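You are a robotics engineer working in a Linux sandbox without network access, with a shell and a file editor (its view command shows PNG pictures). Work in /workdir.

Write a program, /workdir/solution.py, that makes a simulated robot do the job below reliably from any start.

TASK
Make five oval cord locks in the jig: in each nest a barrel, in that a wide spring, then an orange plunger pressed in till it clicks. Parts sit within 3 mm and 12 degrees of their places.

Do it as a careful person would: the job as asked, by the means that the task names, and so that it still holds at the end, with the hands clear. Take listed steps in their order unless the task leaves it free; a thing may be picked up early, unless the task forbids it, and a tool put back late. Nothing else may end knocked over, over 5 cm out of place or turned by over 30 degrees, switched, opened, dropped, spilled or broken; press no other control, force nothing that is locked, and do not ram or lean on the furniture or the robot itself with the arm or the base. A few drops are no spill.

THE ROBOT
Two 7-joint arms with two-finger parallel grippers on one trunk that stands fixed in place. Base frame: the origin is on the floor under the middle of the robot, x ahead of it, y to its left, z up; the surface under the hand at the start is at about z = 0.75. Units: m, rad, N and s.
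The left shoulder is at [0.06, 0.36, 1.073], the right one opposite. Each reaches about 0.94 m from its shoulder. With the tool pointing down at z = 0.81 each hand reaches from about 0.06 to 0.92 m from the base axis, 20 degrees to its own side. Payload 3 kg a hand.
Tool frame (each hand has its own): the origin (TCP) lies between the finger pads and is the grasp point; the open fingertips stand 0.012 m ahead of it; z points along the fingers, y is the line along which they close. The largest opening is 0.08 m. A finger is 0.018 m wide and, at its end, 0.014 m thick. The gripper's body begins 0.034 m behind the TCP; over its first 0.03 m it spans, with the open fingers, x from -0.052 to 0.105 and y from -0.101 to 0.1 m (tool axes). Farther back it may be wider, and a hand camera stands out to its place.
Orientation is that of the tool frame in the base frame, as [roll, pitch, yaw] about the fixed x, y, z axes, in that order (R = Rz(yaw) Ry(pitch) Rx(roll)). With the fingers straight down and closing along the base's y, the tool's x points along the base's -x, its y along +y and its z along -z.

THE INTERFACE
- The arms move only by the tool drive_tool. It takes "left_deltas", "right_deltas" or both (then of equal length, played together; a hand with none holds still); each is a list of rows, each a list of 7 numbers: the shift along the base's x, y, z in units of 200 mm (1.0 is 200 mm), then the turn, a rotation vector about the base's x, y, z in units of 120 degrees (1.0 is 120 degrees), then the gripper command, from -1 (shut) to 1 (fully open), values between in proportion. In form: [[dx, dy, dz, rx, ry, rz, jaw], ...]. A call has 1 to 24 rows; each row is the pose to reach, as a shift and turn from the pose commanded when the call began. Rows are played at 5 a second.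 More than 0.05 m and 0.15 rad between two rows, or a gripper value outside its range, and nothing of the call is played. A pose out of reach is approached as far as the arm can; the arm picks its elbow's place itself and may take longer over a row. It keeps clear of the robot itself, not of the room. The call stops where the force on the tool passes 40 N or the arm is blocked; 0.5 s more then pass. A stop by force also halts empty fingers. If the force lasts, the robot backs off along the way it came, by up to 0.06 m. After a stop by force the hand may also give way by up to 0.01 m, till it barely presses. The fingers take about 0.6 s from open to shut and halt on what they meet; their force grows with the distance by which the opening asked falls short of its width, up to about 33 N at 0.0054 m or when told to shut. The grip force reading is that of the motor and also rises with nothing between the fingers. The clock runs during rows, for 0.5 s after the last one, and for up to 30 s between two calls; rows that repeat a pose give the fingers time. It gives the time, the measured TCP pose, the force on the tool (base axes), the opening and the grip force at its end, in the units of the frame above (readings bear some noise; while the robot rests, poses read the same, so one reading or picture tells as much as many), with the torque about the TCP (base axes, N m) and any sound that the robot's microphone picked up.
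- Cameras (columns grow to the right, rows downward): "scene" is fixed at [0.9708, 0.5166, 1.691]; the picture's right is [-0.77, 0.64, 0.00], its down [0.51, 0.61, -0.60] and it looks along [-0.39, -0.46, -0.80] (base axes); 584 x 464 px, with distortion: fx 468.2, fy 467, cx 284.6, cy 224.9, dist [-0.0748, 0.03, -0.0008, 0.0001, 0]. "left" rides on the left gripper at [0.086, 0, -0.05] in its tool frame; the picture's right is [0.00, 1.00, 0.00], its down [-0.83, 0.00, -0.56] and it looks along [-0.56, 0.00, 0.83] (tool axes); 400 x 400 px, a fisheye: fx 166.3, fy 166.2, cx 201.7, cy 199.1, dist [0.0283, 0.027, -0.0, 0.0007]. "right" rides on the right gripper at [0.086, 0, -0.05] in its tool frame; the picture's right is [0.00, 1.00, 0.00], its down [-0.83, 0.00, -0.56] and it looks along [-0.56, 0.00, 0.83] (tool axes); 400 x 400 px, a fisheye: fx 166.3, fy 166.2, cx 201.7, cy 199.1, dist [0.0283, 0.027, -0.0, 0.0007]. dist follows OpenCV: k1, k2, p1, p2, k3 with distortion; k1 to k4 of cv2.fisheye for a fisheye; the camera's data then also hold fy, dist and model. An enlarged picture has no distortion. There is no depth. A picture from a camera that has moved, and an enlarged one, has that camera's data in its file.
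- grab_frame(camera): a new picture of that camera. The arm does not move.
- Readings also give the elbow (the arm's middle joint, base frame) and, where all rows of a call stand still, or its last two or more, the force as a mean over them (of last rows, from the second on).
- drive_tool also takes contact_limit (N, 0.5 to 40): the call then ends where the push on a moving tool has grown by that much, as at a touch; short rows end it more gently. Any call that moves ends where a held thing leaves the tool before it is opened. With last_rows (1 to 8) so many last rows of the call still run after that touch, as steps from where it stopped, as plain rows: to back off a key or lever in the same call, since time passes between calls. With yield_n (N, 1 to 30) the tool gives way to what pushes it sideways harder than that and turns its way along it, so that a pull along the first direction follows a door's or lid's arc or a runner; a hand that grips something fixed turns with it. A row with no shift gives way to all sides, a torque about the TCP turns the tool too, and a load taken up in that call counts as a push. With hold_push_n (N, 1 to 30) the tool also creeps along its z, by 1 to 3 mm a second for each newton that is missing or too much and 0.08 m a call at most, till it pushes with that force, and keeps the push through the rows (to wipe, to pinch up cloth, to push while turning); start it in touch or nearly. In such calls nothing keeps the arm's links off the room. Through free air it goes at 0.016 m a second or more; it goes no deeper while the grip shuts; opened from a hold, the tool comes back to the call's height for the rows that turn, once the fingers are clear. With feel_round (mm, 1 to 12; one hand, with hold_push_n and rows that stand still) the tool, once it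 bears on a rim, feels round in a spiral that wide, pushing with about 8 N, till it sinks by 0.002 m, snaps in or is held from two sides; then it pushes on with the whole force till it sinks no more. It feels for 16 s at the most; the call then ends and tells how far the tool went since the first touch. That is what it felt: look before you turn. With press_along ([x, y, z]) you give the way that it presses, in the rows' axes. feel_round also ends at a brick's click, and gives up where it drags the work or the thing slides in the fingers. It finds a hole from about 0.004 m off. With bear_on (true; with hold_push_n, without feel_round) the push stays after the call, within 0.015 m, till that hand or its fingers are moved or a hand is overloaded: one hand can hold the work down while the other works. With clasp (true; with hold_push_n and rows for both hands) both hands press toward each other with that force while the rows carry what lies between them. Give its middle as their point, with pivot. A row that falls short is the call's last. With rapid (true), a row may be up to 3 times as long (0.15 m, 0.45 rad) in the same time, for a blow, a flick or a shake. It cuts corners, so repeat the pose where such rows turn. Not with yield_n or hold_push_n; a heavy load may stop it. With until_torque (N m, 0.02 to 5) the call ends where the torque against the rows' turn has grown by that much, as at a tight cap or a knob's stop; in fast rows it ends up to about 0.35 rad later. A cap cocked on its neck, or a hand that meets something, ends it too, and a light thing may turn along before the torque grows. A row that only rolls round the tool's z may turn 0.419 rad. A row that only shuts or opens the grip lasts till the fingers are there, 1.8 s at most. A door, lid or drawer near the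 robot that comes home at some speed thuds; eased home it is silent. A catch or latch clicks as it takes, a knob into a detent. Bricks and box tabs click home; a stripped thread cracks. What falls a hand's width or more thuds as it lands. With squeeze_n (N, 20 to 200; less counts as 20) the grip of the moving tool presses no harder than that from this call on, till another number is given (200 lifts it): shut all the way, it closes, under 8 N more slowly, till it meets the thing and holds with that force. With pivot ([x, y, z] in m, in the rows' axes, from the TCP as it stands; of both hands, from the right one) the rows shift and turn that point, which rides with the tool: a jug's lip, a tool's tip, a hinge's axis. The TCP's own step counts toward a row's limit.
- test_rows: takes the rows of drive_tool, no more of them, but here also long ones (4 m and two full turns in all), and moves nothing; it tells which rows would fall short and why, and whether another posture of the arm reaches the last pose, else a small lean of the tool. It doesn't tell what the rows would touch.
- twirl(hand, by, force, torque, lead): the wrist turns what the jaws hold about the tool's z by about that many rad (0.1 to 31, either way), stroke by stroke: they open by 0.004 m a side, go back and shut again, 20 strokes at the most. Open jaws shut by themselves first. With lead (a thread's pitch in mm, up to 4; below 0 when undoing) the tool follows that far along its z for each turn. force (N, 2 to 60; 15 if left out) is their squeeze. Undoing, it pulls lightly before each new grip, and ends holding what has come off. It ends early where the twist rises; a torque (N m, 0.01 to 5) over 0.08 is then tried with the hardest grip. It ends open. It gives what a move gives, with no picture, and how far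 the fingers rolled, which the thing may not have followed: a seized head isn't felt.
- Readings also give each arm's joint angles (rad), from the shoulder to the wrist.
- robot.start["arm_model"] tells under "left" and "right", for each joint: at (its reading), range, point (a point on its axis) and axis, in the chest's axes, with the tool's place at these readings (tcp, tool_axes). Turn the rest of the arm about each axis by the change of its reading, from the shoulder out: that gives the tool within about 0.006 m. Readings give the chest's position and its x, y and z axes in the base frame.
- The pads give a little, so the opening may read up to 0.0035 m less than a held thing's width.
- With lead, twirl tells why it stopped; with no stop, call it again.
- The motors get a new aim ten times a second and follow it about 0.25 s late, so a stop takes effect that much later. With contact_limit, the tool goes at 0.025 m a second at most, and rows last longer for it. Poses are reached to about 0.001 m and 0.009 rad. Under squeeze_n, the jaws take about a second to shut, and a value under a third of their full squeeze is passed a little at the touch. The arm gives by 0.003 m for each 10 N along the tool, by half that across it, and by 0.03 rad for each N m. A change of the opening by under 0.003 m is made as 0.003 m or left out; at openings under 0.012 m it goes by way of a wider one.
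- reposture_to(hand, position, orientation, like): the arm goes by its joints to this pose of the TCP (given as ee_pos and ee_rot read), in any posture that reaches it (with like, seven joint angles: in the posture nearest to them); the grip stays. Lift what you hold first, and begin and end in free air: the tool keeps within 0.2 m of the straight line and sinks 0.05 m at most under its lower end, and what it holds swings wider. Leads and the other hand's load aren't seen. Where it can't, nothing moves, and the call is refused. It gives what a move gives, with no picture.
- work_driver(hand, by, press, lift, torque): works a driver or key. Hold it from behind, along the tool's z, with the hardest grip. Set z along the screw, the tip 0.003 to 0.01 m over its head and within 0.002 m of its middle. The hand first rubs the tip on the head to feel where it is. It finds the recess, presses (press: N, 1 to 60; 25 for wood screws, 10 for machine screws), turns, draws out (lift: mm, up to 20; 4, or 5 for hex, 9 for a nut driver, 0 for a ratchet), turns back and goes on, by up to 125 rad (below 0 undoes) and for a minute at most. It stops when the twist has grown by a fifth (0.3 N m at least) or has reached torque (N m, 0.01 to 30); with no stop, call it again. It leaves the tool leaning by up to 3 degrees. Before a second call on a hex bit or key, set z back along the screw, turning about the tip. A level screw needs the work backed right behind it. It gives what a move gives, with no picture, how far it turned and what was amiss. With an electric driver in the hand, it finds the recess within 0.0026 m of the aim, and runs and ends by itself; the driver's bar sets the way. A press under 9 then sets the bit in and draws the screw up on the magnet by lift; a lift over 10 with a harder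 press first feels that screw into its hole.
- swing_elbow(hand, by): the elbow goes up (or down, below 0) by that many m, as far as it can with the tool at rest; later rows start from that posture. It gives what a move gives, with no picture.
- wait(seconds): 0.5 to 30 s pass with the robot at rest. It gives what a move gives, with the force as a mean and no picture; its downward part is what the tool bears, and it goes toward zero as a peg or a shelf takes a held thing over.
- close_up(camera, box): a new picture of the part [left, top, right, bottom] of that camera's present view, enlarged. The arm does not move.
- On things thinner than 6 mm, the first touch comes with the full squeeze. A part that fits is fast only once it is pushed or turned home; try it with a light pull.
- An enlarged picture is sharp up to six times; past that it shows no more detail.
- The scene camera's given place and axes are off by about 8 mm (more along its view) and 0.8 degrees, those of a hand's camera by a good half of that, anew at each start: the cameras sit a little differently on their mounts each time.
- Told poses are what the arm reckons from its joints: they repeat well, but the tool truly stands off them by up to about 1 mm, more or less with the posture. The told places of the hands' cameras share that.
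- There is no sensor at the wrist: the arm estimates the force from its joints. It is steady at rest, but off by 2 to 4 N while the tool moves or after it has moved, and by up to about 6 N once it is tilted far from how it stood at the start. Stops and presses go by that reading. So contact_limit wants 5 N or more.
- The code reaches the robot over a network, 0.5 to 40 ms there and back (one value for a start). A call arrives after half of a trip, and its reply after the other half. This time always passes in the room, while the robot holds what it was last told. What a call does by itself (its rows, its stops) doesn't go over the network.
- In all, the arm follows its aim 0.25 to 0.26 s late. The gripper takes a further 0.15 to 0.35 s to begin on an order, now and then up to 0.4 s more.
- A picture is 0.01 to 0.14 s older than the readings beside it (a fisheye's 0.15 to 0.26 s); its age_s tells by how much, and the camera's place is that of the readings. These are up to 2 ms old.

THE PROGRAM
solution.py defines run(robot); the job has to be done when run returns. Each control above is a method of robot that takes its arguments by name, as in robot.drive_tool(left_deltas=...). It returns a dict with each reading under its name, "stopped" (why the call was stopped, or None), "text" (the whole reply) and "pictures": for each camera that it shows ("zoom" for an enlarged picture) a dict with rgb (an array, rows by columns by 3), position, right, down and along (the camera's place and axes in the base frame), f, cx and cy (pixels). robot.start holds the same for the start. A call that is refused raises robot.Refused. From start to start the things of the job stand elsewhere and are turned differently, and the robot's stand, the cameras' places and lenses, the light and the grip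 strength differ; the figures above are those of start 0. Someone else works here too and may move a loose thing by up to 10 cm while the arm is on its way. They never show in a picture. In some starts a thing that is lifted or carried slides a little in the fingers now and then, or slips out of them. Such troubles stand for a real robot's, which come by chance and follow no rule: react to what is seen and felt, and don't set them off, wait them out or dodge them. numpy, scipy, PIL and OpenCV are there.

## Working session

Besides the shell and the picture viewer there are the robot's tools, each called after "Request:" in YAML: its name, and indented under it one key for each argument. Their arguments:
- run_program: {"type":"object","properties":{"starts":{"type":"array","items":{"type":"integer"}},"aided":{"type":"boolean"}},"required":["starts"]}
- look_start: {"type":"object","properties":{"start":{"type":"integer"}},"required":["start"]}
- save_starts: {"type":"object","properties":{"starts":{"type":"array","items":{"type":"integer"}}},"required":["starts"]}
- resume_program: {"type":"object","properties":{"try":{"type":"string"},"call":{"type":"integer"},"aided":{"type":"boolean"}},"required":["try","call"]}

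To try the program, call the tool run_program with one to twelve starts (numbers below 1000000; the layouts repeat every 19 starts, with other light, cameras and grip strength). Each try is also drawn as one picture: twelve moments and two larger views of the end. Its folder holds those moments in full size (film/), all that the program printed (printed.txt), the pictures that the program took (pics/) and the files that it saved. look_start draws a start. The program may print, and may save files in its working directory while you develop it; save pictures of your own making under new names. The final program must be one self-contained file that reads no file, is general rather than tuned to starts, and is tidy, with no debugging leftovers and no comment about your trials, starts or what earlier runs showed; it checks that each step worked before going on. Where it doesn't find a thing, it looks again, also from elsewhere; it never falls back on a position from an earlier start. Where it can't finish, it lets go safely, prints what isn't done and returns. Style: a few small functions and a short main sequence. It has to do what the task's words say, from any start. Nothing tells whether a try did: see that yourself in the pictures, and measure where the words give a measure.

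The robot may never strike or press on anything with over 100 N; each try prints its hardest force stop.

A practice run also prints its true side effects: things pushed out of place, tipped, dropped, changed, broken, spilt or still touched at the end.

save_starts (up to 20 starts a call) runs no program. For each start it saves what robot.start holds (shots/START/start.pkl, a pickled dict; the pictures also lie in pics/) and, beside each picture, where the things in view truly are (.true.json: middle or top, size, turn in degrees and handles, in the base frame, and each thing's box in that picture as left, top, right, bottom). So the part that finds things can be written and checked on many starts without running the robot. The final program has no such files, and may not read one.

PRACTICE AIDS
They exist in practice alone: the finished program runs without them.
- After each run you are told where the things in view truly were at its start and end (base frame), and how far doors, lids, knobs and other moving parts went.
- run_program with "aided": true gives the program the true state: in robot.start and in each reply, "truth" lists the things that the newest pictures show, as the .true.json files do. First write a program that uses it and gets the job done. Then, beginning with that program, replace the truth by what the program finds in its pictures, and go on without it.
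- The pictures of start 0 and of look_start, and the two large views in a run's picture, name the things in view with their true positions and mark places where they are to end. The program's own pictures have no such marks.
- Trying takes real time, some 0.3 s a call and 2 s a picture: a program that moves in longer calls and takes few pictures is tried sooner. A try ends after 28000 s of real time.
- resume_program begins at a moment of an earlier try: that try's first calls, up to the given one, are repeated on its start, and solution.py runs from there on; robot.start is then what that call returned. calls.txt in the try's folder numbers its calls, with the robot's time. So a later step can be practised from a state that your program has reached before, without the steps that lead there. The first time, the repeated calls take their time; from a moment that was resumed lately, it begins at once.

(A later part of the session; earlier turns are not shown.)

Request:
run_program:
  starts: [2,1,3,4]
  aided: true

```text
start 2: the program ran to its end; ended at 918 s after 473 calls; force stops 0; side effects: none; picture: runs/010_start2/film.png
truly, at the start (base frame, m): oval barrel middle [0.724, -0.028, 0.773], turned -29.0 degrees; wide spring middle [0.718, -0.151, 0.766], turned 146.0 degrees; oval barrel middle [0.779, 0.156, 0.775], turned -168.0 degrees; wide spring middle [0.659, -0.081, 0.766], turned 60.0 degrees; oval barrel middle [0.63, -0.138, 0.773], turned -66.0 degrees; wide spring middle [0.779, 0.29, 0.757], turned 43.0 degrees; oval barrel middle [0.628, -0.192, 0.773], turned 142.0 degrees; wide spring middle [0.602, 0.081, 0.757], turned -46.0 degrees; oval barrel middle [0.615, -0.33, 0.773], turned -100.0 degrees; wide spring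 middle [0.835, 0.063, 0.766], turned -176.0 degrees; oval plunger middle [0.769, -0.314, 0.766], turned -143.0 degrees; oval plunger middle [0.697, -0.281, 0.766], turned 118.0 degrees; oval plunger middle [0.63, 0.027, 0.766], turned 102.0 degrees; oval plunger middle [0.702, -0.204, 0.766], turned -138.0 degrees; oval plunger middle [0.732, -0.101, 0.766], turned -92.0 degrees; cord lock barrel middle [0.836, 0.302, 0.758], turned -149.0 degrees
truly, at the end (base frame, m): oval barrel middle [0.786, -0.024, 0.785], turned -90.0 degrees; oval barrel middle [0.786, 0.021, 0.785], turned 90.0 degrees; oval barrel middle [0.785, -0.07, 0.785], turned -90.0 degrees; wide spring middle [0.786, -0.023, 0.781], turned 14.0 degrees; oval barrel middle [0.786, -0.116, 0.785], turned 91.0 degrees; oval barrel middle [0.785, -0.161, 0.785], turned -89.0 degrees; wide spring middle [0.786, 0.02, 0.781], turned -177.0 degrees; oval plunger middle [0.785, -0.161, 0.803], turned 91.0 degrees; oval plunger middle [0.786, -0.116, 0.803], turned 90.0 degrees; oval plunger middle [0.786, 0.021, 0.803], turned 90.0 degrees; oval plunger middle [0.785, -0.07, 0.803], turned 89.0 degrees; oval plunger middle [0.786, -0.024, 0.803], turned 91.0 degrees; tall cupboard left door middle [0.458, -0.851, 0.956], turned to 0.0 degrees (shut 0.0, open 100.0)
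truly, parts that move: tall cupboard left door turns from 0 (shut) to 100 (open) degrees: 0 at the start, 0 to 0 on the way, 0 at the end
All five cord locks are made.
time 918 pics 152 cpu 119

start 1: the program ran to its end; ended at 1299 s after 602 calls; force stops 0; side effects: none; picture: runs/010_start1/film.png
truly, at the start (base frame, m): oval barrel middle [0.536, 0.117, 0.773], turned 71.0 degrees; wide spring middle [0.486, 0.02, 0.756], turned 83.0 degrees; oval barrel middle [0.695, 0.216, 0.775], turned 17.0 degrees; wide spring middle [0.634, -0.039, 0.766], turned -158.0 degrees; oval barrel middle [0.57, -0.068, 0.773], turned -137.0 degrees; wide spring middle [0.544, 0.309, 0.757], turned -11.0 degrees; oval barrel middle [0.532, 0.173, 0.773], turned -165.0 degrees; wide spring middle [0.526, -0.052, 0.766], turned 21.0 degrees; oval barrel middle [0.618, -0.156, 0.773], turned 127.0 degrees; wide spring middle [0.708, 0.145, 0.766], turned 148.0 degrees; oval plunger middle [0.624, 0.076, 0.766], turned 113.0 degrees; oval plunger middle [0.654, -0.199, 0.766], turned -153.0 degrees; oval plunger middle [0.62, -0.099, 0.766], turned -69.0 degrees; oval plunger middle [0.614, -0.293, 0.766], turned -136.0 degrees; oval plunger middle [0.582, -0.198, 0.766], turned -65.0 degrees; cord lock leaflet middle [0.776, -0.494, 0.883], turned -166.0 degrees
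truly, at the end (base frame, m): oval barrel middle [0.684, -0.02, 0.785], turned 90.0 degrees; wide spring middle [0.684, -0.018, 0.781], turned -24.0 degrees; oval barrel middle [0.686, 0.071, 0.785], turned -90.0 degrees; wide spring middle [0.687, -0.066, 0.781], turned 173.0 degrees; oval barrel middle [0.686, -0.066, 0.785], turned 90.0 degrees; wide spring middle [0.687, 0.071, 0.781], turned -104.0 degrees; oval barrel middle [0.685, 0.025, 0.785], turned 90.0 degrees; wide spring middle [0.686, -0.112, 0.781], turned -17.0 degrees; oval barrel middle [0.685, -0.112, 0.785], turned 89.0 degrees; oval plunger middle [0.685, 0.025, 0.803], turned 90.0 degrees; oval plunger middle [0.686, -0.066, 0.803], turned -91.0 degrees; oval plunger middle [0.684, -0.02, 0.803], turned 89.0 degrees; oval plunger middle [0.685, -0.112, 0.803], turned 90.0 degrees; oval plunger middle [0.686, 0.071, 0.803], turned 90.0 degrees; tall cupboard left door middle [0.358, -0.801, 0.956], turned to 0.0 degrees (shut 0.0, open 100.0)
truly, parts that move: tall cupboard left door turns from 0 (shut) to 100 (open) degrees: 0 at the start, 0 to 0 on the way, 0 at the end
Looking again: the right hand did not arrive (stopped in row 12 (right hand): the held thing left the tool; the commanded pose is now the measured one).
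Looking again: the plunger does not sit in its place.
All five cord locks are made.
time 1299 pics 197 cpu 216

start 3: the program ran to its end; ended at 1469 s after 660 calls; force stops 0; side effects: none; picture: runs/010_start3/film.png
truly, at the start (base frame, m): oval barrel middle [0.531, 0.161, 0.76], turned -83.0 degrees; wide spring middle [0.574, 0.067, 0.766], turned 108.0 degrees; oval barrel middle [0.749, 0.138, 0.775], turned -102.0 degrees; wide spring middle [0.539, -0.027, 0.756], turned -101.0 degrees; oval barrel middle [0.674, 0.018, 0.773], turned -82.0 degrees; wide spring middle [0.625, 0.241, 0.766], turned 85.0 degrees; oval barrel middle [0.647, -0.115, 0.773], turned 174.0 degrees; wide spring middle [0.609, -0.106, 0.766], turned -132.0 degrees; oval barrel middle [0.642, 0.062, 0.773], turned 167.0 degrees; wide spring middle [0.569, -0.133, 0.766], turned -27.0 degrees; oval plunger middle [0.578, -0.314, 0.766], turned 145.0 degrees; oval plunger middle [0.603, -0.257, 0.766], turned -97.0 degrees; oval plunger middle [0.575, -0.19, 0.766], turned -90.0 degrees; oval plunger middle [0.553, -0.239, 0.763], turned -63.0 degrees; oval plunger middle [0.538, -0.072, 0.757], turned 161.0 degrees; cord lock barrel middle [0.786, 0.302, 0.758], turned -149.0 degrees
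truly, at the end (base frame, m): oval barrel middle [0.734, -0.116, 0.785], turned -90.0 degrees; wide spring middle [0.736, -0.024, 0.781], turned 1.0 degrees; oval barrel middle [0.736, -0.023, 0.785], turned -90.0 degrees; wide spring middle [0.735, -0.07, 0.781], turned -37.0 degrees; oval barrel middle [0.735, -0.069, 0.785], turned -89.0 degrees; wide spring middle [0.735, 0.022, 0.781], turned -105.0 degrees; oval barrel middle [0.736, -0.162, 0.785], turned 90.0 degrees; wide spring middle [0.735, -0.116, 0.781], turned -155.0 degrees; oval barrel middle [0.735, 0.022, 0.785], turned 90.0 degrees; wide spring middle [0.736, -0.161, 0.781], turned -61.0 degrees; oval plunger middle [0.735, -0.069, 0.803], turned 89.0 degrees; oval plunger middle [0.735, 0.022, 0.803], turned 90.0 degrees; oval plunger middle [0.736, -0.162, 0.803], turned 89.0 degrees; oval plunger middle [0.736, -0.023, 0.803], turned 92.0 degrees; oval plunger middle [0.734, -0.116, 0.803], turned -89.0 degrees; tall cupboard left door middle [0.408, -0.851, 0.956], turned to 0.0 degrees (shut 0.0, open 100.0)
truly, parts that move: tall cupboard left door turns from 0 (shut) to 100 (open) degrees: 0 at the start, 0 to 0 on the way, 0 at the end
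Looking again: the left hand did not arrive (stopped in row 8 (left hand): the held thing left the tool; the commanded pose is now the measured one).
Looking again: the spring is not where it was seen.
Looking again: the spring is not where it was seen.
Looking again: the right hand did not arrive (it fell short).
Looking again: the right hand did not arrive (out of reach).
All five cord locks are made.
time 1469 pics 225 cpu 256

start 4: the program ran to its end; ended at 1410 s after 651 calls; force stops 0; side effects: none; picture: runs/010_start4/film.png
truly, at the start (base frame, m): oval barrel middle [0.514, 0.043, 0.773], turned -16.0 degrees; wide spring middle [0.747, 0.117, 0.757], turned -73.0 degrees; oval barrel middle [0.48, -0.106, 0.76], turned 81.0 degrees; wide spring middle [0.717, 0.138, 0.766], turned 43.0 degrees; oval barrel middle [0.693, 0.221, 0.775], turned -36.0 degrees; wide spring middle [0.719, 0.282, 0.766], turned 3.0 degrees; oval barrel middle [0.597, -0.286, 0.773], turned 138.0 degrees; wide spring middle [0.754, 0.181, 0.756], turned -107.0 degrees; oval barrel middle [0.575, 0.061, 0.773], turned 73.0 degrees; wide spring middle [0.63, 0.054, 0.766], turned -84.0 degrees; oval plunger middle [0.557, -0.207, 0.766], turned 19.0 degrees; oval plunger middle [0.607, -0.096, 0.766], turned -22.0 degrees; oval plunger middle [0.626, -0.031, 0.766], turned -56.0 degrees; oval plunger middle [0.532, -0.29, 0.766], turned 53.0 degrees; oval plunger middle [0.626, -0.173, 0.766], turned 31.0 degrees; cord lock board middle [0.625, -0.02, 0.759], turned -90.0 degrees
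truly, at the end (base frame, m): oval barrel middle [0.686, -0.066, 0.785], turned -90.0 degrees; oval barrel middle [0.686, 0.073, 0.785], turned -89.0 degrees; oval barrel middle [0.686, 0.026, 0.785], turned -90.0 degrees; wide spring middle [0.685, 0.026, 0.781], turned -117.0 degrees; oval barrel middle [0.686, -0.112, 0.785], turned 90.0 degrees; oval barrel middle [0.685, -0.02, 0.785], turned 90.0 degrees; wide spring middle [0.686, 0.072, 0.781], turned -35.0 degrees; oval plunger middle [0.686, -0.112, 0.803], turned 92.0 degrees; oval plunger middle [0.686, 0.026, 0.803], turned 89.0 degrees; oval plunger middle [0.686, 0.073, 0.803], turned 91.0 degrees; oval plunger middle [0.685, -0.02, 0.803], turned 89.0 degrees; oval plunger middle [0.686, -0.066, 0.803], turned 90.0 degrees; tall cupboard left door middle [0.358, -0.801, 0.956], turned to 0.0 degrees (shut 0.0, open 100.0); cord lock leaflet middle [0.765, -0.49, 0.883], turned -165.0 degrees
truly, parts that move: tall cupboard left door turns from 0 (shut) to 100 (open) degrees: 0 at the start, 0 to 0 on the way, 0 at the end
Looking again: the barrel does not go in.
Looking again: the fingers met something beside the plunger.
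All five cord locks are made.
time 1410 pics 208 cpu 229
```

```bash
cd /workdir; cp -r src src_v1; cat > mi.sh <<'EOF'
#!/bin/sh
# mi.sh N runs... : N lines before each mishap
n=$1; shift
for r in "$@"; do for f in runs/$r/log.txt; do echo "== $f"; grep -v 'test:' $f | grep -B$n MISHAP | sed 's/the force on the tool changed by as much as was asked; the commanded pose now *l*//; s/; the commanded pose is now the measured one//' | cut -c1-190; done; done
EOF
chmod +x mi.sh; ./mi.sh 11 010_start1 010_start3
```

```text
== runs/010_start1/log.txt
 711.7   fit #122 pick/carry PLUNGER 0.89 [ 654.6 -199.   766. ] yaw -153 tilt 85 err [ 0.6 -0.   0. ] yaw -0 tilt 0
 714.8   lower left 0.1
 716.7   grip 0.0 -> 27.2 [ 0.2  0.7  0.   1.9 -0.   0.5 -0.2]
 725.5   lower left -1.2
 727.5   grip 33.2 -> 33.3 [ 0.4  0.7  0.3  2.  -0.3  0.5 -0.7]
 739.5   fit #124 inspect PLUNGER 0.81 [534.6  -0.7 766.4] yaw -89 tilt 85 err [ 0.6 -0.7  0.4] yaw -0 tilt 0
 739.5 PLAN plunger (535,-1) tilt 85 cpu 0.5 right yaw 180 lean -45 -> [685.1 -66.7 805.5] yaw 90 tilt 0 yaw -9 lean 40 held [ 0.8 -0.  14.9]
 749.4   fit #125 pick/carry PLUNGER 0.87 [534.1  -0.7 766.3] yaw -89 tilt 85 err [ 0.1 -0.7  0.3] yaw -0 tilt -0
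 752.5   lower left -0.1
 754.4   grip 0.0 -> 19.2 [ 0.7  0.6  0.   2.1 -2.   0.5 -0.6]
 758.9    STOP stopped in row 12 (right hand): the held thing left the tool [[0.1, -0.8, 0.4]]
 758.9 MISHAP the right hand did not arrive (stopped in row 12 (right hand): the held thing left the tool)
--
1075.2   fit #167 pick/carry PLUNGER 0.84 [555.5 -17.9 766.8] yaw -93 tilt 85 err [ 0.5 -0.9  0.8] yaw 0 tilt -0
1078.3   lower left -0.3
1080.3   grip 0.0 -> 19.0 [ 1.2  0.7 -0.6  2.2 -0.8 -0.  -1.5]
1090.5   fit #168 see_held/insert PLUNGER 0.77 [686.   27.7 840.2] yaw 90 tilt 0 err [ 1.  -0.3  0.2] yaw 0 tilt 0
1090.5   fit #169 insert/carry SUNK[BARREL] 0.67 [684.7  25.8 785.8] yaw 90 tilt 0 err [-0.3 -0.2  0.8] yaw -0 tilt 0
1092.9   fit #170 see_held/insert PLUNGER 0.78 [684.4  25.7 818.1] yaw 90 tilt 0 err [ 0.4 -0.3  0.1] yaw -0 tilt 0
1092.9   fit #171 insert/carry SUNK[BARREL] 0.69 [685.   25.9 785.8] yaw 90 tilt 0 err [ 0.  -0.1  0.8] yaw -0 tilt 0
1099.7   lower left -0.2
1101.8   grip 25.0 -> 25.0 [ 1.   1.  -0.2  1.7  0.9 -0.5 -0.2]
1110.5   fit #173 see_fitted SUNK[PLUNGER] 0.49 [686.   24.8 804.4] yaw 87 tilt 5 err [ 2.  -0.2  0.4] yaw -3 tilt 5
1110.5   fit #173 see_fitted PLUNGER 0.23 [684.2  25.1 812.1] yaw 75 tilt 89 err [0.2 0.1 8.1] yaw -15 tilt 89
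1110.5 MISHAP the plunger does not sit in its place
== runs/010_start3/log.txt
 574.5   fit #102 insert/carry SUNK[BARREL] 0.71 [736.3 -24.5 786.3] yaw 90 tilt 0 err [ 1.3 -0.5  1.3] yaw 0 tilt 0
 580.3   lower left 0.4
 582.2   grip 17.2 -> 17.3 [ 0.6  1.  -0.2  1.3  0.1  0.7  0.2]
 587.5   fit #103 see_fitted SUNK[BARREL] 0.66 [735.8 -24.4 786.2] yaw 90 tilt 0 err [ 0.8 -0.4  1.2] yaw 0 tilt 0
 587.5   fit #103 see_fitted SPRING 0.47 [736.  -25.2 781.7] yaw -61 tilt 1 err [ 0.  -0.2  0.7] yaw 0 tilt 1
 595.0   fit #105 inspect SPRING 0.77 [625.7 240.5 767.5] yaw 176 tilt 1 err [ 0.7 -0.5  1.5] yaw 0 tilt 1
 595.0 PLAN spring (626,240) tilt 1 cpu 0.5 left yaw 98 lean 5 -> [736.2  22.  803. ] yaw 90 tilt 0 yaw -15 lean 6 held [ 1.  0. 13.]
 602.0   fit #106 pick/carry SPRING 0.79 [625.1 240.  767.4] yaw 173 tilt 1 err [ 0.1 -1.   1.4] yaw 0 tilt 1
 605.0   lower left -0.1
 606.9   grip 0.0 -> 11.2 [ 0.8  0.7 -0.6  2.   0.5  0.6  1.6]
 610.5    STOP stopped in row 8 (left hand): the held thing left the tool [[-1.7, -1.0, 0.7]]
 610.5 MISHAP the left hand did not arrive (stopped in row 8 (left hand): the held thing left the tool)
 612.4   grip 14.0 -> 14.0 [ 0.8  0.6 -0.6  2.   0.4  0.7  1.4]
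 681.7 SURVEY cpu 29 b0.47(726,36) b0.42(748,41) p0.88(538,-72) p0.83(605,-258) p0.83(575,-190) p0.81(579,-313) p0.64(554,-241) s0.41(858,124) s0.41(506,-290) s0.40(650,194)
 687.1   fit #117 see_fitted SUNK[BARREL] 0.79 [735.4  22.  787. ] yaw 90 tilt 0 err [-0.6 -0.   2. ] yaw 0 tilt 0
 687.1   fit #117 see_fitted SPRING 0.08 [734.4  20.6 782.5] yaw 61 tilt 0 err [-1.6 45.6  1.5] yaw 0 tilt 0
 692.6   fit #119 see_fitted SPRING 0.16 [741.1  24.  803.4] yaw 117 tilt 90 err [ 5.1 49.  22.4] yaw 0 tilt 90
 703.3 MISHAP the spring is not where it was seen
 774.0 SURVEY cpu 31 b0.48(715,-182) b0.47(726,36) b0.41(778,-214) b0.41(499,-168) p0.85(538,-72) p0.82(579,-314) p0.81(576,-190) p0.74(605,-259) p0.66(553,-241) s0.44(697,46) s0.42(653,196)
 779.0   fit #131 see_fitted SUNK[BARREL] 0.78 [735.  22. 787.] yaw 90 tilt 0 err [-1. -0.  2.] yaw 0 tilt 0
 779.0   fit #131 see_fitted SPRING 0.08 [737.9  24.  782.5] yaw 120 tilt 0 err [ 1.9 49.   1.5] yaw 0 tilt 0
 784.5   fit #133 see_fitted SPRING 0.10 [725.4  27.1 807.7] yaw -101 tilt 94 err [-10.6  52.1  26.7] yaw 0 tilt 94
 795.1 MISHAP the spring is not where it was seen
--
1187.3   fit #190 inspect PLUNGER 0.87 [587.8  -9.4 765.9] yaw -90 tilt 85 err [ 0.8 -0.4 -0.1] yaw -0 tilt 0
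1187.3 PLAN plunger (588,-9) tilt 85 cpu 0.5 right yaw 179 lean -40 -> [736.4 -24.3 806.2] yaw 90 tilt 0 yaw -8 lean 45 held [ 1.4  0.  15.4]
1197.2   fit #191 pick/carry PLUNGER 0.88 [587.2  -9.3 766. ] yaw -90 tilt 85 err [ 0.2 -0.3  0. ] yaw 0 tilt -0
1200.3   lower left -0.1
1202.2   grip 0.0 -> 19.1 [ 2.7 -1.2 -2.   2.1 -2.2  1.2 -1.2]
1212.8   fit #192 see_held/insert PLUNGER 0.81 [735.4 -23.9 839.8] yaw 92 tilt 1 err [0.4 0.1 0.8] yaw -1 tilt -0
1212.8   fit #193 insert/carry SUNK[BARREL] 0.78 [734.8 -23.7 786. ] yaw 90 tilt 0 err [-0.2  0.3  1. ] yaw 0 tilt 0
1215.2   fit #194 see_held/insert PLUNGER 0.83 [734.5 -24.1 817.9] yaw 91 tilt 0 err [ 0.5 -0.1 -0.1] yaw -0 tilt 0
1215.2   fit #195 insert/carry SUNK[BARREL] 0.71 [735.4 -23.8 785.8] yaw 90 tilt 0 err [0.4 0.2 0.8] yaw 0 tilt 0
1221.9   lower left -0.5
1223.8   grip 25.1 -> 24.8 [ 2.8 -1.4 -1.9  1.7 -2.3  1.2  1.8]
1231.4 MISHAP the right hand did not arrive (it fell short)
1281.7    REPOSTURE
1281.7 MISHAP the right hand did not arrive (out of reach)
```

```bash
cd /workdir && ./mi.sh 24 010_start4; grep -h -A1 heard runs/010*/log.txt | head -8; grep -h -B1 heard runs/010*/log.txt | grep STOP | sed 's/.*\[\[/[[/' | tr '\n' ' '
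```

```text
== runs/010_start4/log.txt
 151.4   fit #27 see_fitted SUNK[BARREL] 0.59 [ 685.6 -112.9  785.9] yaw 90 tilt 1 err [0.6 0.1 0.9] yaw 0 tilt 1
 159.6   fit #29 inspect BARREL 0.74 [ 480.1 -106.1  761.3] yaw -99 tilt 93 err [ 0.1 -0.1  1.3] yaw 0 tilt 1
 159.6 PLAN barrel (480,-106) tilt 93 cpu 0.6 right yaw 172 lean -45 -> [684.9 -65.5 786.4] yaw 90 tilt 0 yaw -12 lean 48 held [ 6.   0.  13.7]
 169.1   fit #30 pick/carry BARREL 0.74 [ 479.9 -106.   761.1] yaw -98 tilt 92 err [-0.1 -0.   1.1] yaw 1 tilt 0
 172.1   lower left -0.1
 174.0   grip 0.0 -> 23.9 [ 0.5  0.5  0.2  2.4 -2.1  0.7 -0.4]
 184.5   fit #31 see_held/insert BARREL 0.77 [686.1 -65.5 821. ] yaw 89 tilt 1 err [ 0.1 -0.5  0. ] yaw -1 tilt -0
 184.5   fit #32 insert/carry NEST 0.84 [684.8 -66.1 786.2] yaw 90 tilt 0 
 186.8   fit #33 see_held/insert BARREL 0.75 [684.6 -66.2 800.2] yaw 89 tilt 0 err [ 0.6 -0.2  0.2] yaw -1 tilt 0
 186.8   fit #34 insert/carry NEST 0.47 [661.7 -60.3 786.3] yaw 90 tilt 0 
 192.7    STOP stopped in row 8 (right hand):  [[-0.2, 1.3, 0.6]]
 192.7   lower left 9.3
 196.3    STOP stopped in row 8 (right hand):  [[-0.2, 0.4, -0.8]]
 196.3   lower left 9.3
 199.9    STOP stopped in row 8 (right hand):  [[-1.3, 0.6, 0.3]]
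 199.9   lower left 9.2
 203.4    STOP stopped in row 7 (right hand):  [[-1.4, 0.4, 0.3]]
 203.4   lower left 9.2
 207.0    STOP stopped in row 8 (right hand):  [[-0.7, 1.3, 0.2]]
 207.0   lower left 9.1
 210.6    STOP stopped in row 8 (right hand):  [[-1.1, 0.6, 0.4]]
 210.6   lower left 9.2
 214.6    STOP stopped in row 9 (right hand):  [[-1.0, 0.8, -0.4]]
 214.6   lower left 9.1
 214.6 MISHAP the barrel does not go in
--
1015.3   grip 25.2 -> 25.2 [ 0.6  0.8 -0.   1.9  0.9 -0.3 -0.5]
1023.4   fit #160 see_fitted SUNK[PLUNGER] 0.71 [686.1 -66.8 804.2] yaw 89 tilt 1 err [0.1 0.2 0.2] yaw -1 tilt 1
1032.8    STOP stopped in row 18 (right hand): [[-1.3, 0.0, 1.3]]
1032.8     heard: snap ["right joints allow a turn about the tool's z of", 'heard', 'stopped in row 18 (right hand)']
1032.8   lower left 18.8
1043.6   fit #162 inspect PLUNGER 0.79 [607.4 -96.8 767. ] yaw -23 tilt 85 err [ 0.4 -0.8  1. ] yaw -1 tilt -0
1048.9 PLAN plunger (607,-97) tilt 85 cpu 0.5 left yaw -112 lean -35 -> [686.  27. 806.] yaw 90 tilt 0 yaw 10 lean 49 held [ 2.9  0.  12.8]
1055.8   fit #163 pick/carry PLUNGER 0.84 [607.5 -97.  766.9] yaw -22 tilt 84 err [ 0.5 -1.   0.9] yaw -0 tilt -1
1058.8   lower left 0.2
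1060.7   grip 0.0 -> 19.0 [ 0.9  1.1 -0.1  1.1 -0.4  1.3 -0.9]
1069.8   fit #164 see_held/insert PLUNGER 0.77 [686.   27.1 838.1] yaw 91 tilt 1 err [1.  0.1 0.1] yaw -0 tilt 0
1069.8   fit #165 insert/carry SUNK[BARREL] 0.69 [685.5  26.8 785.8] yaw 90 tilt 0 err [0.5 0.8 0.8] yaw 0 tilt 0
1072.0   fit #166 see_held/insert PLUNGER 0.76 [685.4  27.2 818.7] yaw 91 tilt 0 err [0.4 0.2 0.7] yaw 1 tilt 0
1072.0   fit #167 insert/carry SUNK[BARREL] 0.71 [685.8  26.7 785.7] yaw 90 tilt 0 err [0.8 0.7 0.7] yaw 0 tilt 0
1078.5   lower left -0.1
1080.3   grip 25.1 -> 25.1 [ 1.4  1.2 -0.9  1.9  0.6 -0.1  0.6]
1089.0   fit #169 see_fitted SUNK[PLUNGER] 0.70 [684.6  27.2 805.1] yaw 90 tilt 2 err [-0.4  0.2  1.1] yaw -0 tilt 2
1099.0    STOP stopped in row 21 (left hand):  [[-0.8, 0.2, 2.4]]
1099.0     heard: snap ["left joints allow a turn about the tool's z of", 'heard', 'stopped in row 21 (left hand)']
1099.0   lower left 18.2
1110.3   fit #171 inspect PLUNGER 0.87 [626.  -30.4 767.2] yaw -56 tilt 85 err [-0.   0.6  1.2] yaw -0 tilt 0
1116.0 PLAN plunger (626,-30) tilt 85 cpu 0.5 right yaw -147 lean -45 -> [685.5 -19.7 806.3] yaw 91 tilt 0 yaw -9 lean 41 held [ 1.8  0.  13.9]
1125.9   fit #172 pick/carry PLUNGER 0.82 [625.8 -31.2 767. ] yaw -56 tilt 85 err [-0.2 -0.2  1. ] yaw -0 tilt -0
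1127.3   lower left 28.1
1127.3 MISHAP the fingers met something beside the plunger
 695.8     heard: snap ["right joints allow a turn about the tool's z of", 'heard', 'stopped in row 21 (right hand)']
 695.8   lower left 19.1
--
 947.3     heard: snap ["right joints allow a turn about the tool's z of", 'heard', 'stopped in row 18 (right hand)']
 947.3   lower left 18.6
--
1002.0     heard: snap ["right joints allow a turn about the tool's z of", 'heard', 'stopped in row 18 (right hand)']
1002.0   lower left 18.9
[[1.1, -0.2, 2.6]] [[0.1, -0.8, 3.7]] [[0.7, -1.0, 2.0]] [[1.3, -0.2, 3.5]] [[1.8, -0.5, 2.1]] [[-1.0, -1.0, 2.1]] [[0.0, 0.2, 2.0]] [[-0.4, -1.4, 3.3]] [[0.0, -1.4, 2.1]] [[-2.8, 1.8, 0.8]] [[0.4, 1.7, 6.3]] [[0.3, 1.4, 4.1]] [[1.0, 2.7, 3.6]] [[-1.3, 1.4, 5.1]] [[-0.7, 2.8, 4.9]] [[-1.5, -0.3, 1.9]] [[-1.3, 0.0, 1.3]] [[-0.8, 0.2, 2.4]] [[-1.6, 0.8, 1.6]] [[-1.0, 0.8, 1.3]] 
```

```bash
cd /workdir && grep -n "112[5-9]\.\|^ *112[5-9]" runs/010_start4/calls.txt | cut -c1-300 | head; grep 'grip 0.0\|PLAN\|MISHAP\|REPOS\|SURVEY' runs/010_start3/log.txt | cut -c1-170 | sed -n '18,70p'; grep -h 'test:' runs/010*/log.txt | sed 's/.*(row [0-9]*: //; s/;.*//' | sort | uniq -c
```

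```text
534:534 1125.9 s drive_tool
535:535 1125.9 s close_up
536:536 1127.3 s drive_tool
537:537 1128.8 s drive_tool
 439.1   grip 0.0 -> 10.8 [ 0.5  0.6 -0.   2.1  0.1  0.4 -0.4]
 468.2 PLAN spring (539,-28) tilt 89 cpu 0.6 None
 468.2 PLAN spring (539,-28) tilt 89 cpu 0.7 right yaw 168 lean -40 -> [625.  -10.5 769.3] yaw 90 tilt 10 yaw 0 lean 39 held [-3. -0. 12.]
 483.5   grip 0.0 -> 10.8 [ 0.9  0.6 -0.3  2.1 -1.6  0.4 -0.7]
 508.5 PLAN spring (625,-11) tilt 0 cpu 0.5 right yaw 71 lean 5 -> [734.9 -70.5 801.8] yaw -89 tilt 0 yaw 16 lean 5 held [-0.  0. 13.]
 519.8   grip 0.0 -> 11.2 [ 0.9  0.8 -0.3  1.8  0.5  0.6 -1. ]
 553.0 PLAN spring (575,67) tilt 1 cpu 0.5 left yaw 92 lean 10 -> [736.4 -24.3 802.2] yaw 90 tilt 0 yaw -15 lean 11 held [ 4. -0. 13.]
 564.5   grip 0.0 -> 11.2 [ 1.1  0.8 -0.6  1.9  0.4  0.7  1.9]
 595.0 PLAN spring (626,240) tilt 1 cpu 0.5 left yaw 98 lean 5 -> [736.2  22.  803. ] yaw 90 tilt 0 yaw -15 lean 6 held [ 1.  0. 13.]
 606.9   grip 0.0 -> 11.2 [ 0.8  0.7 -0.6  2.   0.5  0.6  1.6]
 610.5 MISHAP the left hand did not arrive (stopped in row 8 (left hand): the held thing left the tool; the commanded pose is now the measured one)
 681.7 SURVEY cpu 29 b0.47(726,36) b0.42(748,41) p0.88(538,-72) p0.83(605,-258) p0.83(575,-190) p0.81(579,-313) p0.64(554,-241) s0.41(858,124) s0.41(506,-290) s0.40(650,1
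 703.3 MISHAP the spring is not where it was seen
 774.0 SURVEY cpu 31 b0.48(715,-182) b0.47(726,36) b0.41(778,-214) b0.41(499,-168) p0.85(538,-72) p0.82(579,-314) p0.81(576,-190) p0.74(605,-259) p0.66(553,-241) s0.44(69
 795.1 MISHAP the spring is not where it was seen
 860.8 SURVEY cpu 26 b0.41(499,-168) b0.40(750,41) p0.89(538,-72) p0.85(603,-256) p0.81(575,-190) p0.79(578,-313) p0.66(552,-240) s0.43(652,195)
 885.5 PLAN spring (653,196) tilt 1 cpu 0.5 left yaw 104 lean 5 -> [736.2  22.  803. ] yaw 90 tilt 0 yaw -15 lean 6 held [-0.  0. 13.]
 897.4   grip 0.0 -> 10.8 [ 1.   0.9 -0.7  1.9  0.7  0.8  1.7]
 935.8 PLAN plunger (574,-190) tilt 85 cpu 0.5 right yaw 179 lean -40 -> [ 734.8 -162.   805.8] yaw 89 tilt 0 yaw -10 lean 45 held [ 2.3 -0.  14.4]
 950.6   grip 0.0 -> 19.1 [ 2.5 -0.8 -2.3  2.3 -2.4  0.7 -1. ]
1000.5 PLAN plunger (538,-72) tilt 85 cpu 0.4 None
1000.5 PLAN plunger (538,-72) tilt 85 cpu 0.7 right yaw 160 lean 0 -> [585.  -10.5 768.6] yaw -89 tilt 85 yaw 90 lean 0 held [ 0.  -0.1  8.8]
1014.8   grip 0.0 -> 27.4 [ 2.5 -1.4 -1.9  2.  -1.6  1.2 -1.4]
1036.2 PLAN plunger (585,-10) tilt 85 cpu 0.5 right yaw 179 lean -40 -> [ 734.7 -115.7  806. ] yaw 90 tilt 0 yaw -9 lean 45 held [ 1.4 -0.  14.3]
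1051.0   grip 0.0 -> 19.1 [ 2.7 -1.2 -2.   2.1 -2.2  1.1 -1.2]
1101.0 PLAN plunger (578,-314) tilt 85 cpu 0.5 right yaw 56 lean -40 -> [734.9 -70.5 805.8] yaw 91 tilt 0 yaw 10 lean 45 held [ 2.4  0.  15.4]
1111.9   grip 0.0 -> 19.1 [ 2.4 -1.3 -1.9  1.8 -1.4  1.9 -0. ]
1158.3 PLAN plunger (553,-239) tilt 109 cpu 0.5 None
1158.3 PLAN plunger (553,-239) tilt 109 cpu 0.7 right yaw 16 lean 15 -> [585.  -10.5 768.6] yaw -89 tilt 85 yaw -14 lean -8 held [-14.7   1.    8.3]
1168.2   grip 0.0 -> 19.4 [ 1.9 -1.4 -1.9  2.4 -1.9  1.1  1. ]
1187.3 PLAN plunger (588,-9) tilt 85 cpu 0.5 right yaw 179 lean -40 -> [736.4 -24.3 806.2] yaw 90 tilt 0 yaw -8 lean 45 held [ 1.4  0.  15.4]
1202.2   grip 0.0 -> 19.1 [ 2.7 -1.2 -2.   2.1 -2.2  1.2 -1.2]
1231.4 MISHAP the right hand did not arrive (it fell short)
1281.7    REPOSTURE
1281.7 MISHAP the right hand did not arrive (out of reach)
1354.0 SURVEY cpu 31 b0.47(502,-102) b0.44(712,39) b0.42(502,-290) b0.41(502,-200) b0.41(499,-168) p0.83(605,-258) s0.42(714,-89)
1387.7 PLAN plunger (603,-257) tilt 85 cpu 0.5 right yaw 174 lean -40 -> [736.2  22.  807. ] yaw 90 tilt 0 yaw 9 lean 45 held [ 1.4  0.  14.4]
1402.0   grip 0.0 -> 19.1 [ 0.1  0.5  0.   2.2 -2.5  0.3 -0.4]
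      4 joint 2, 7 at its end (1 is at the shoulder)
      1 joint 5, 6 at its end (1 is at the shoulder)
     32 joint 7 at its end (1 is at the shoulder)
```

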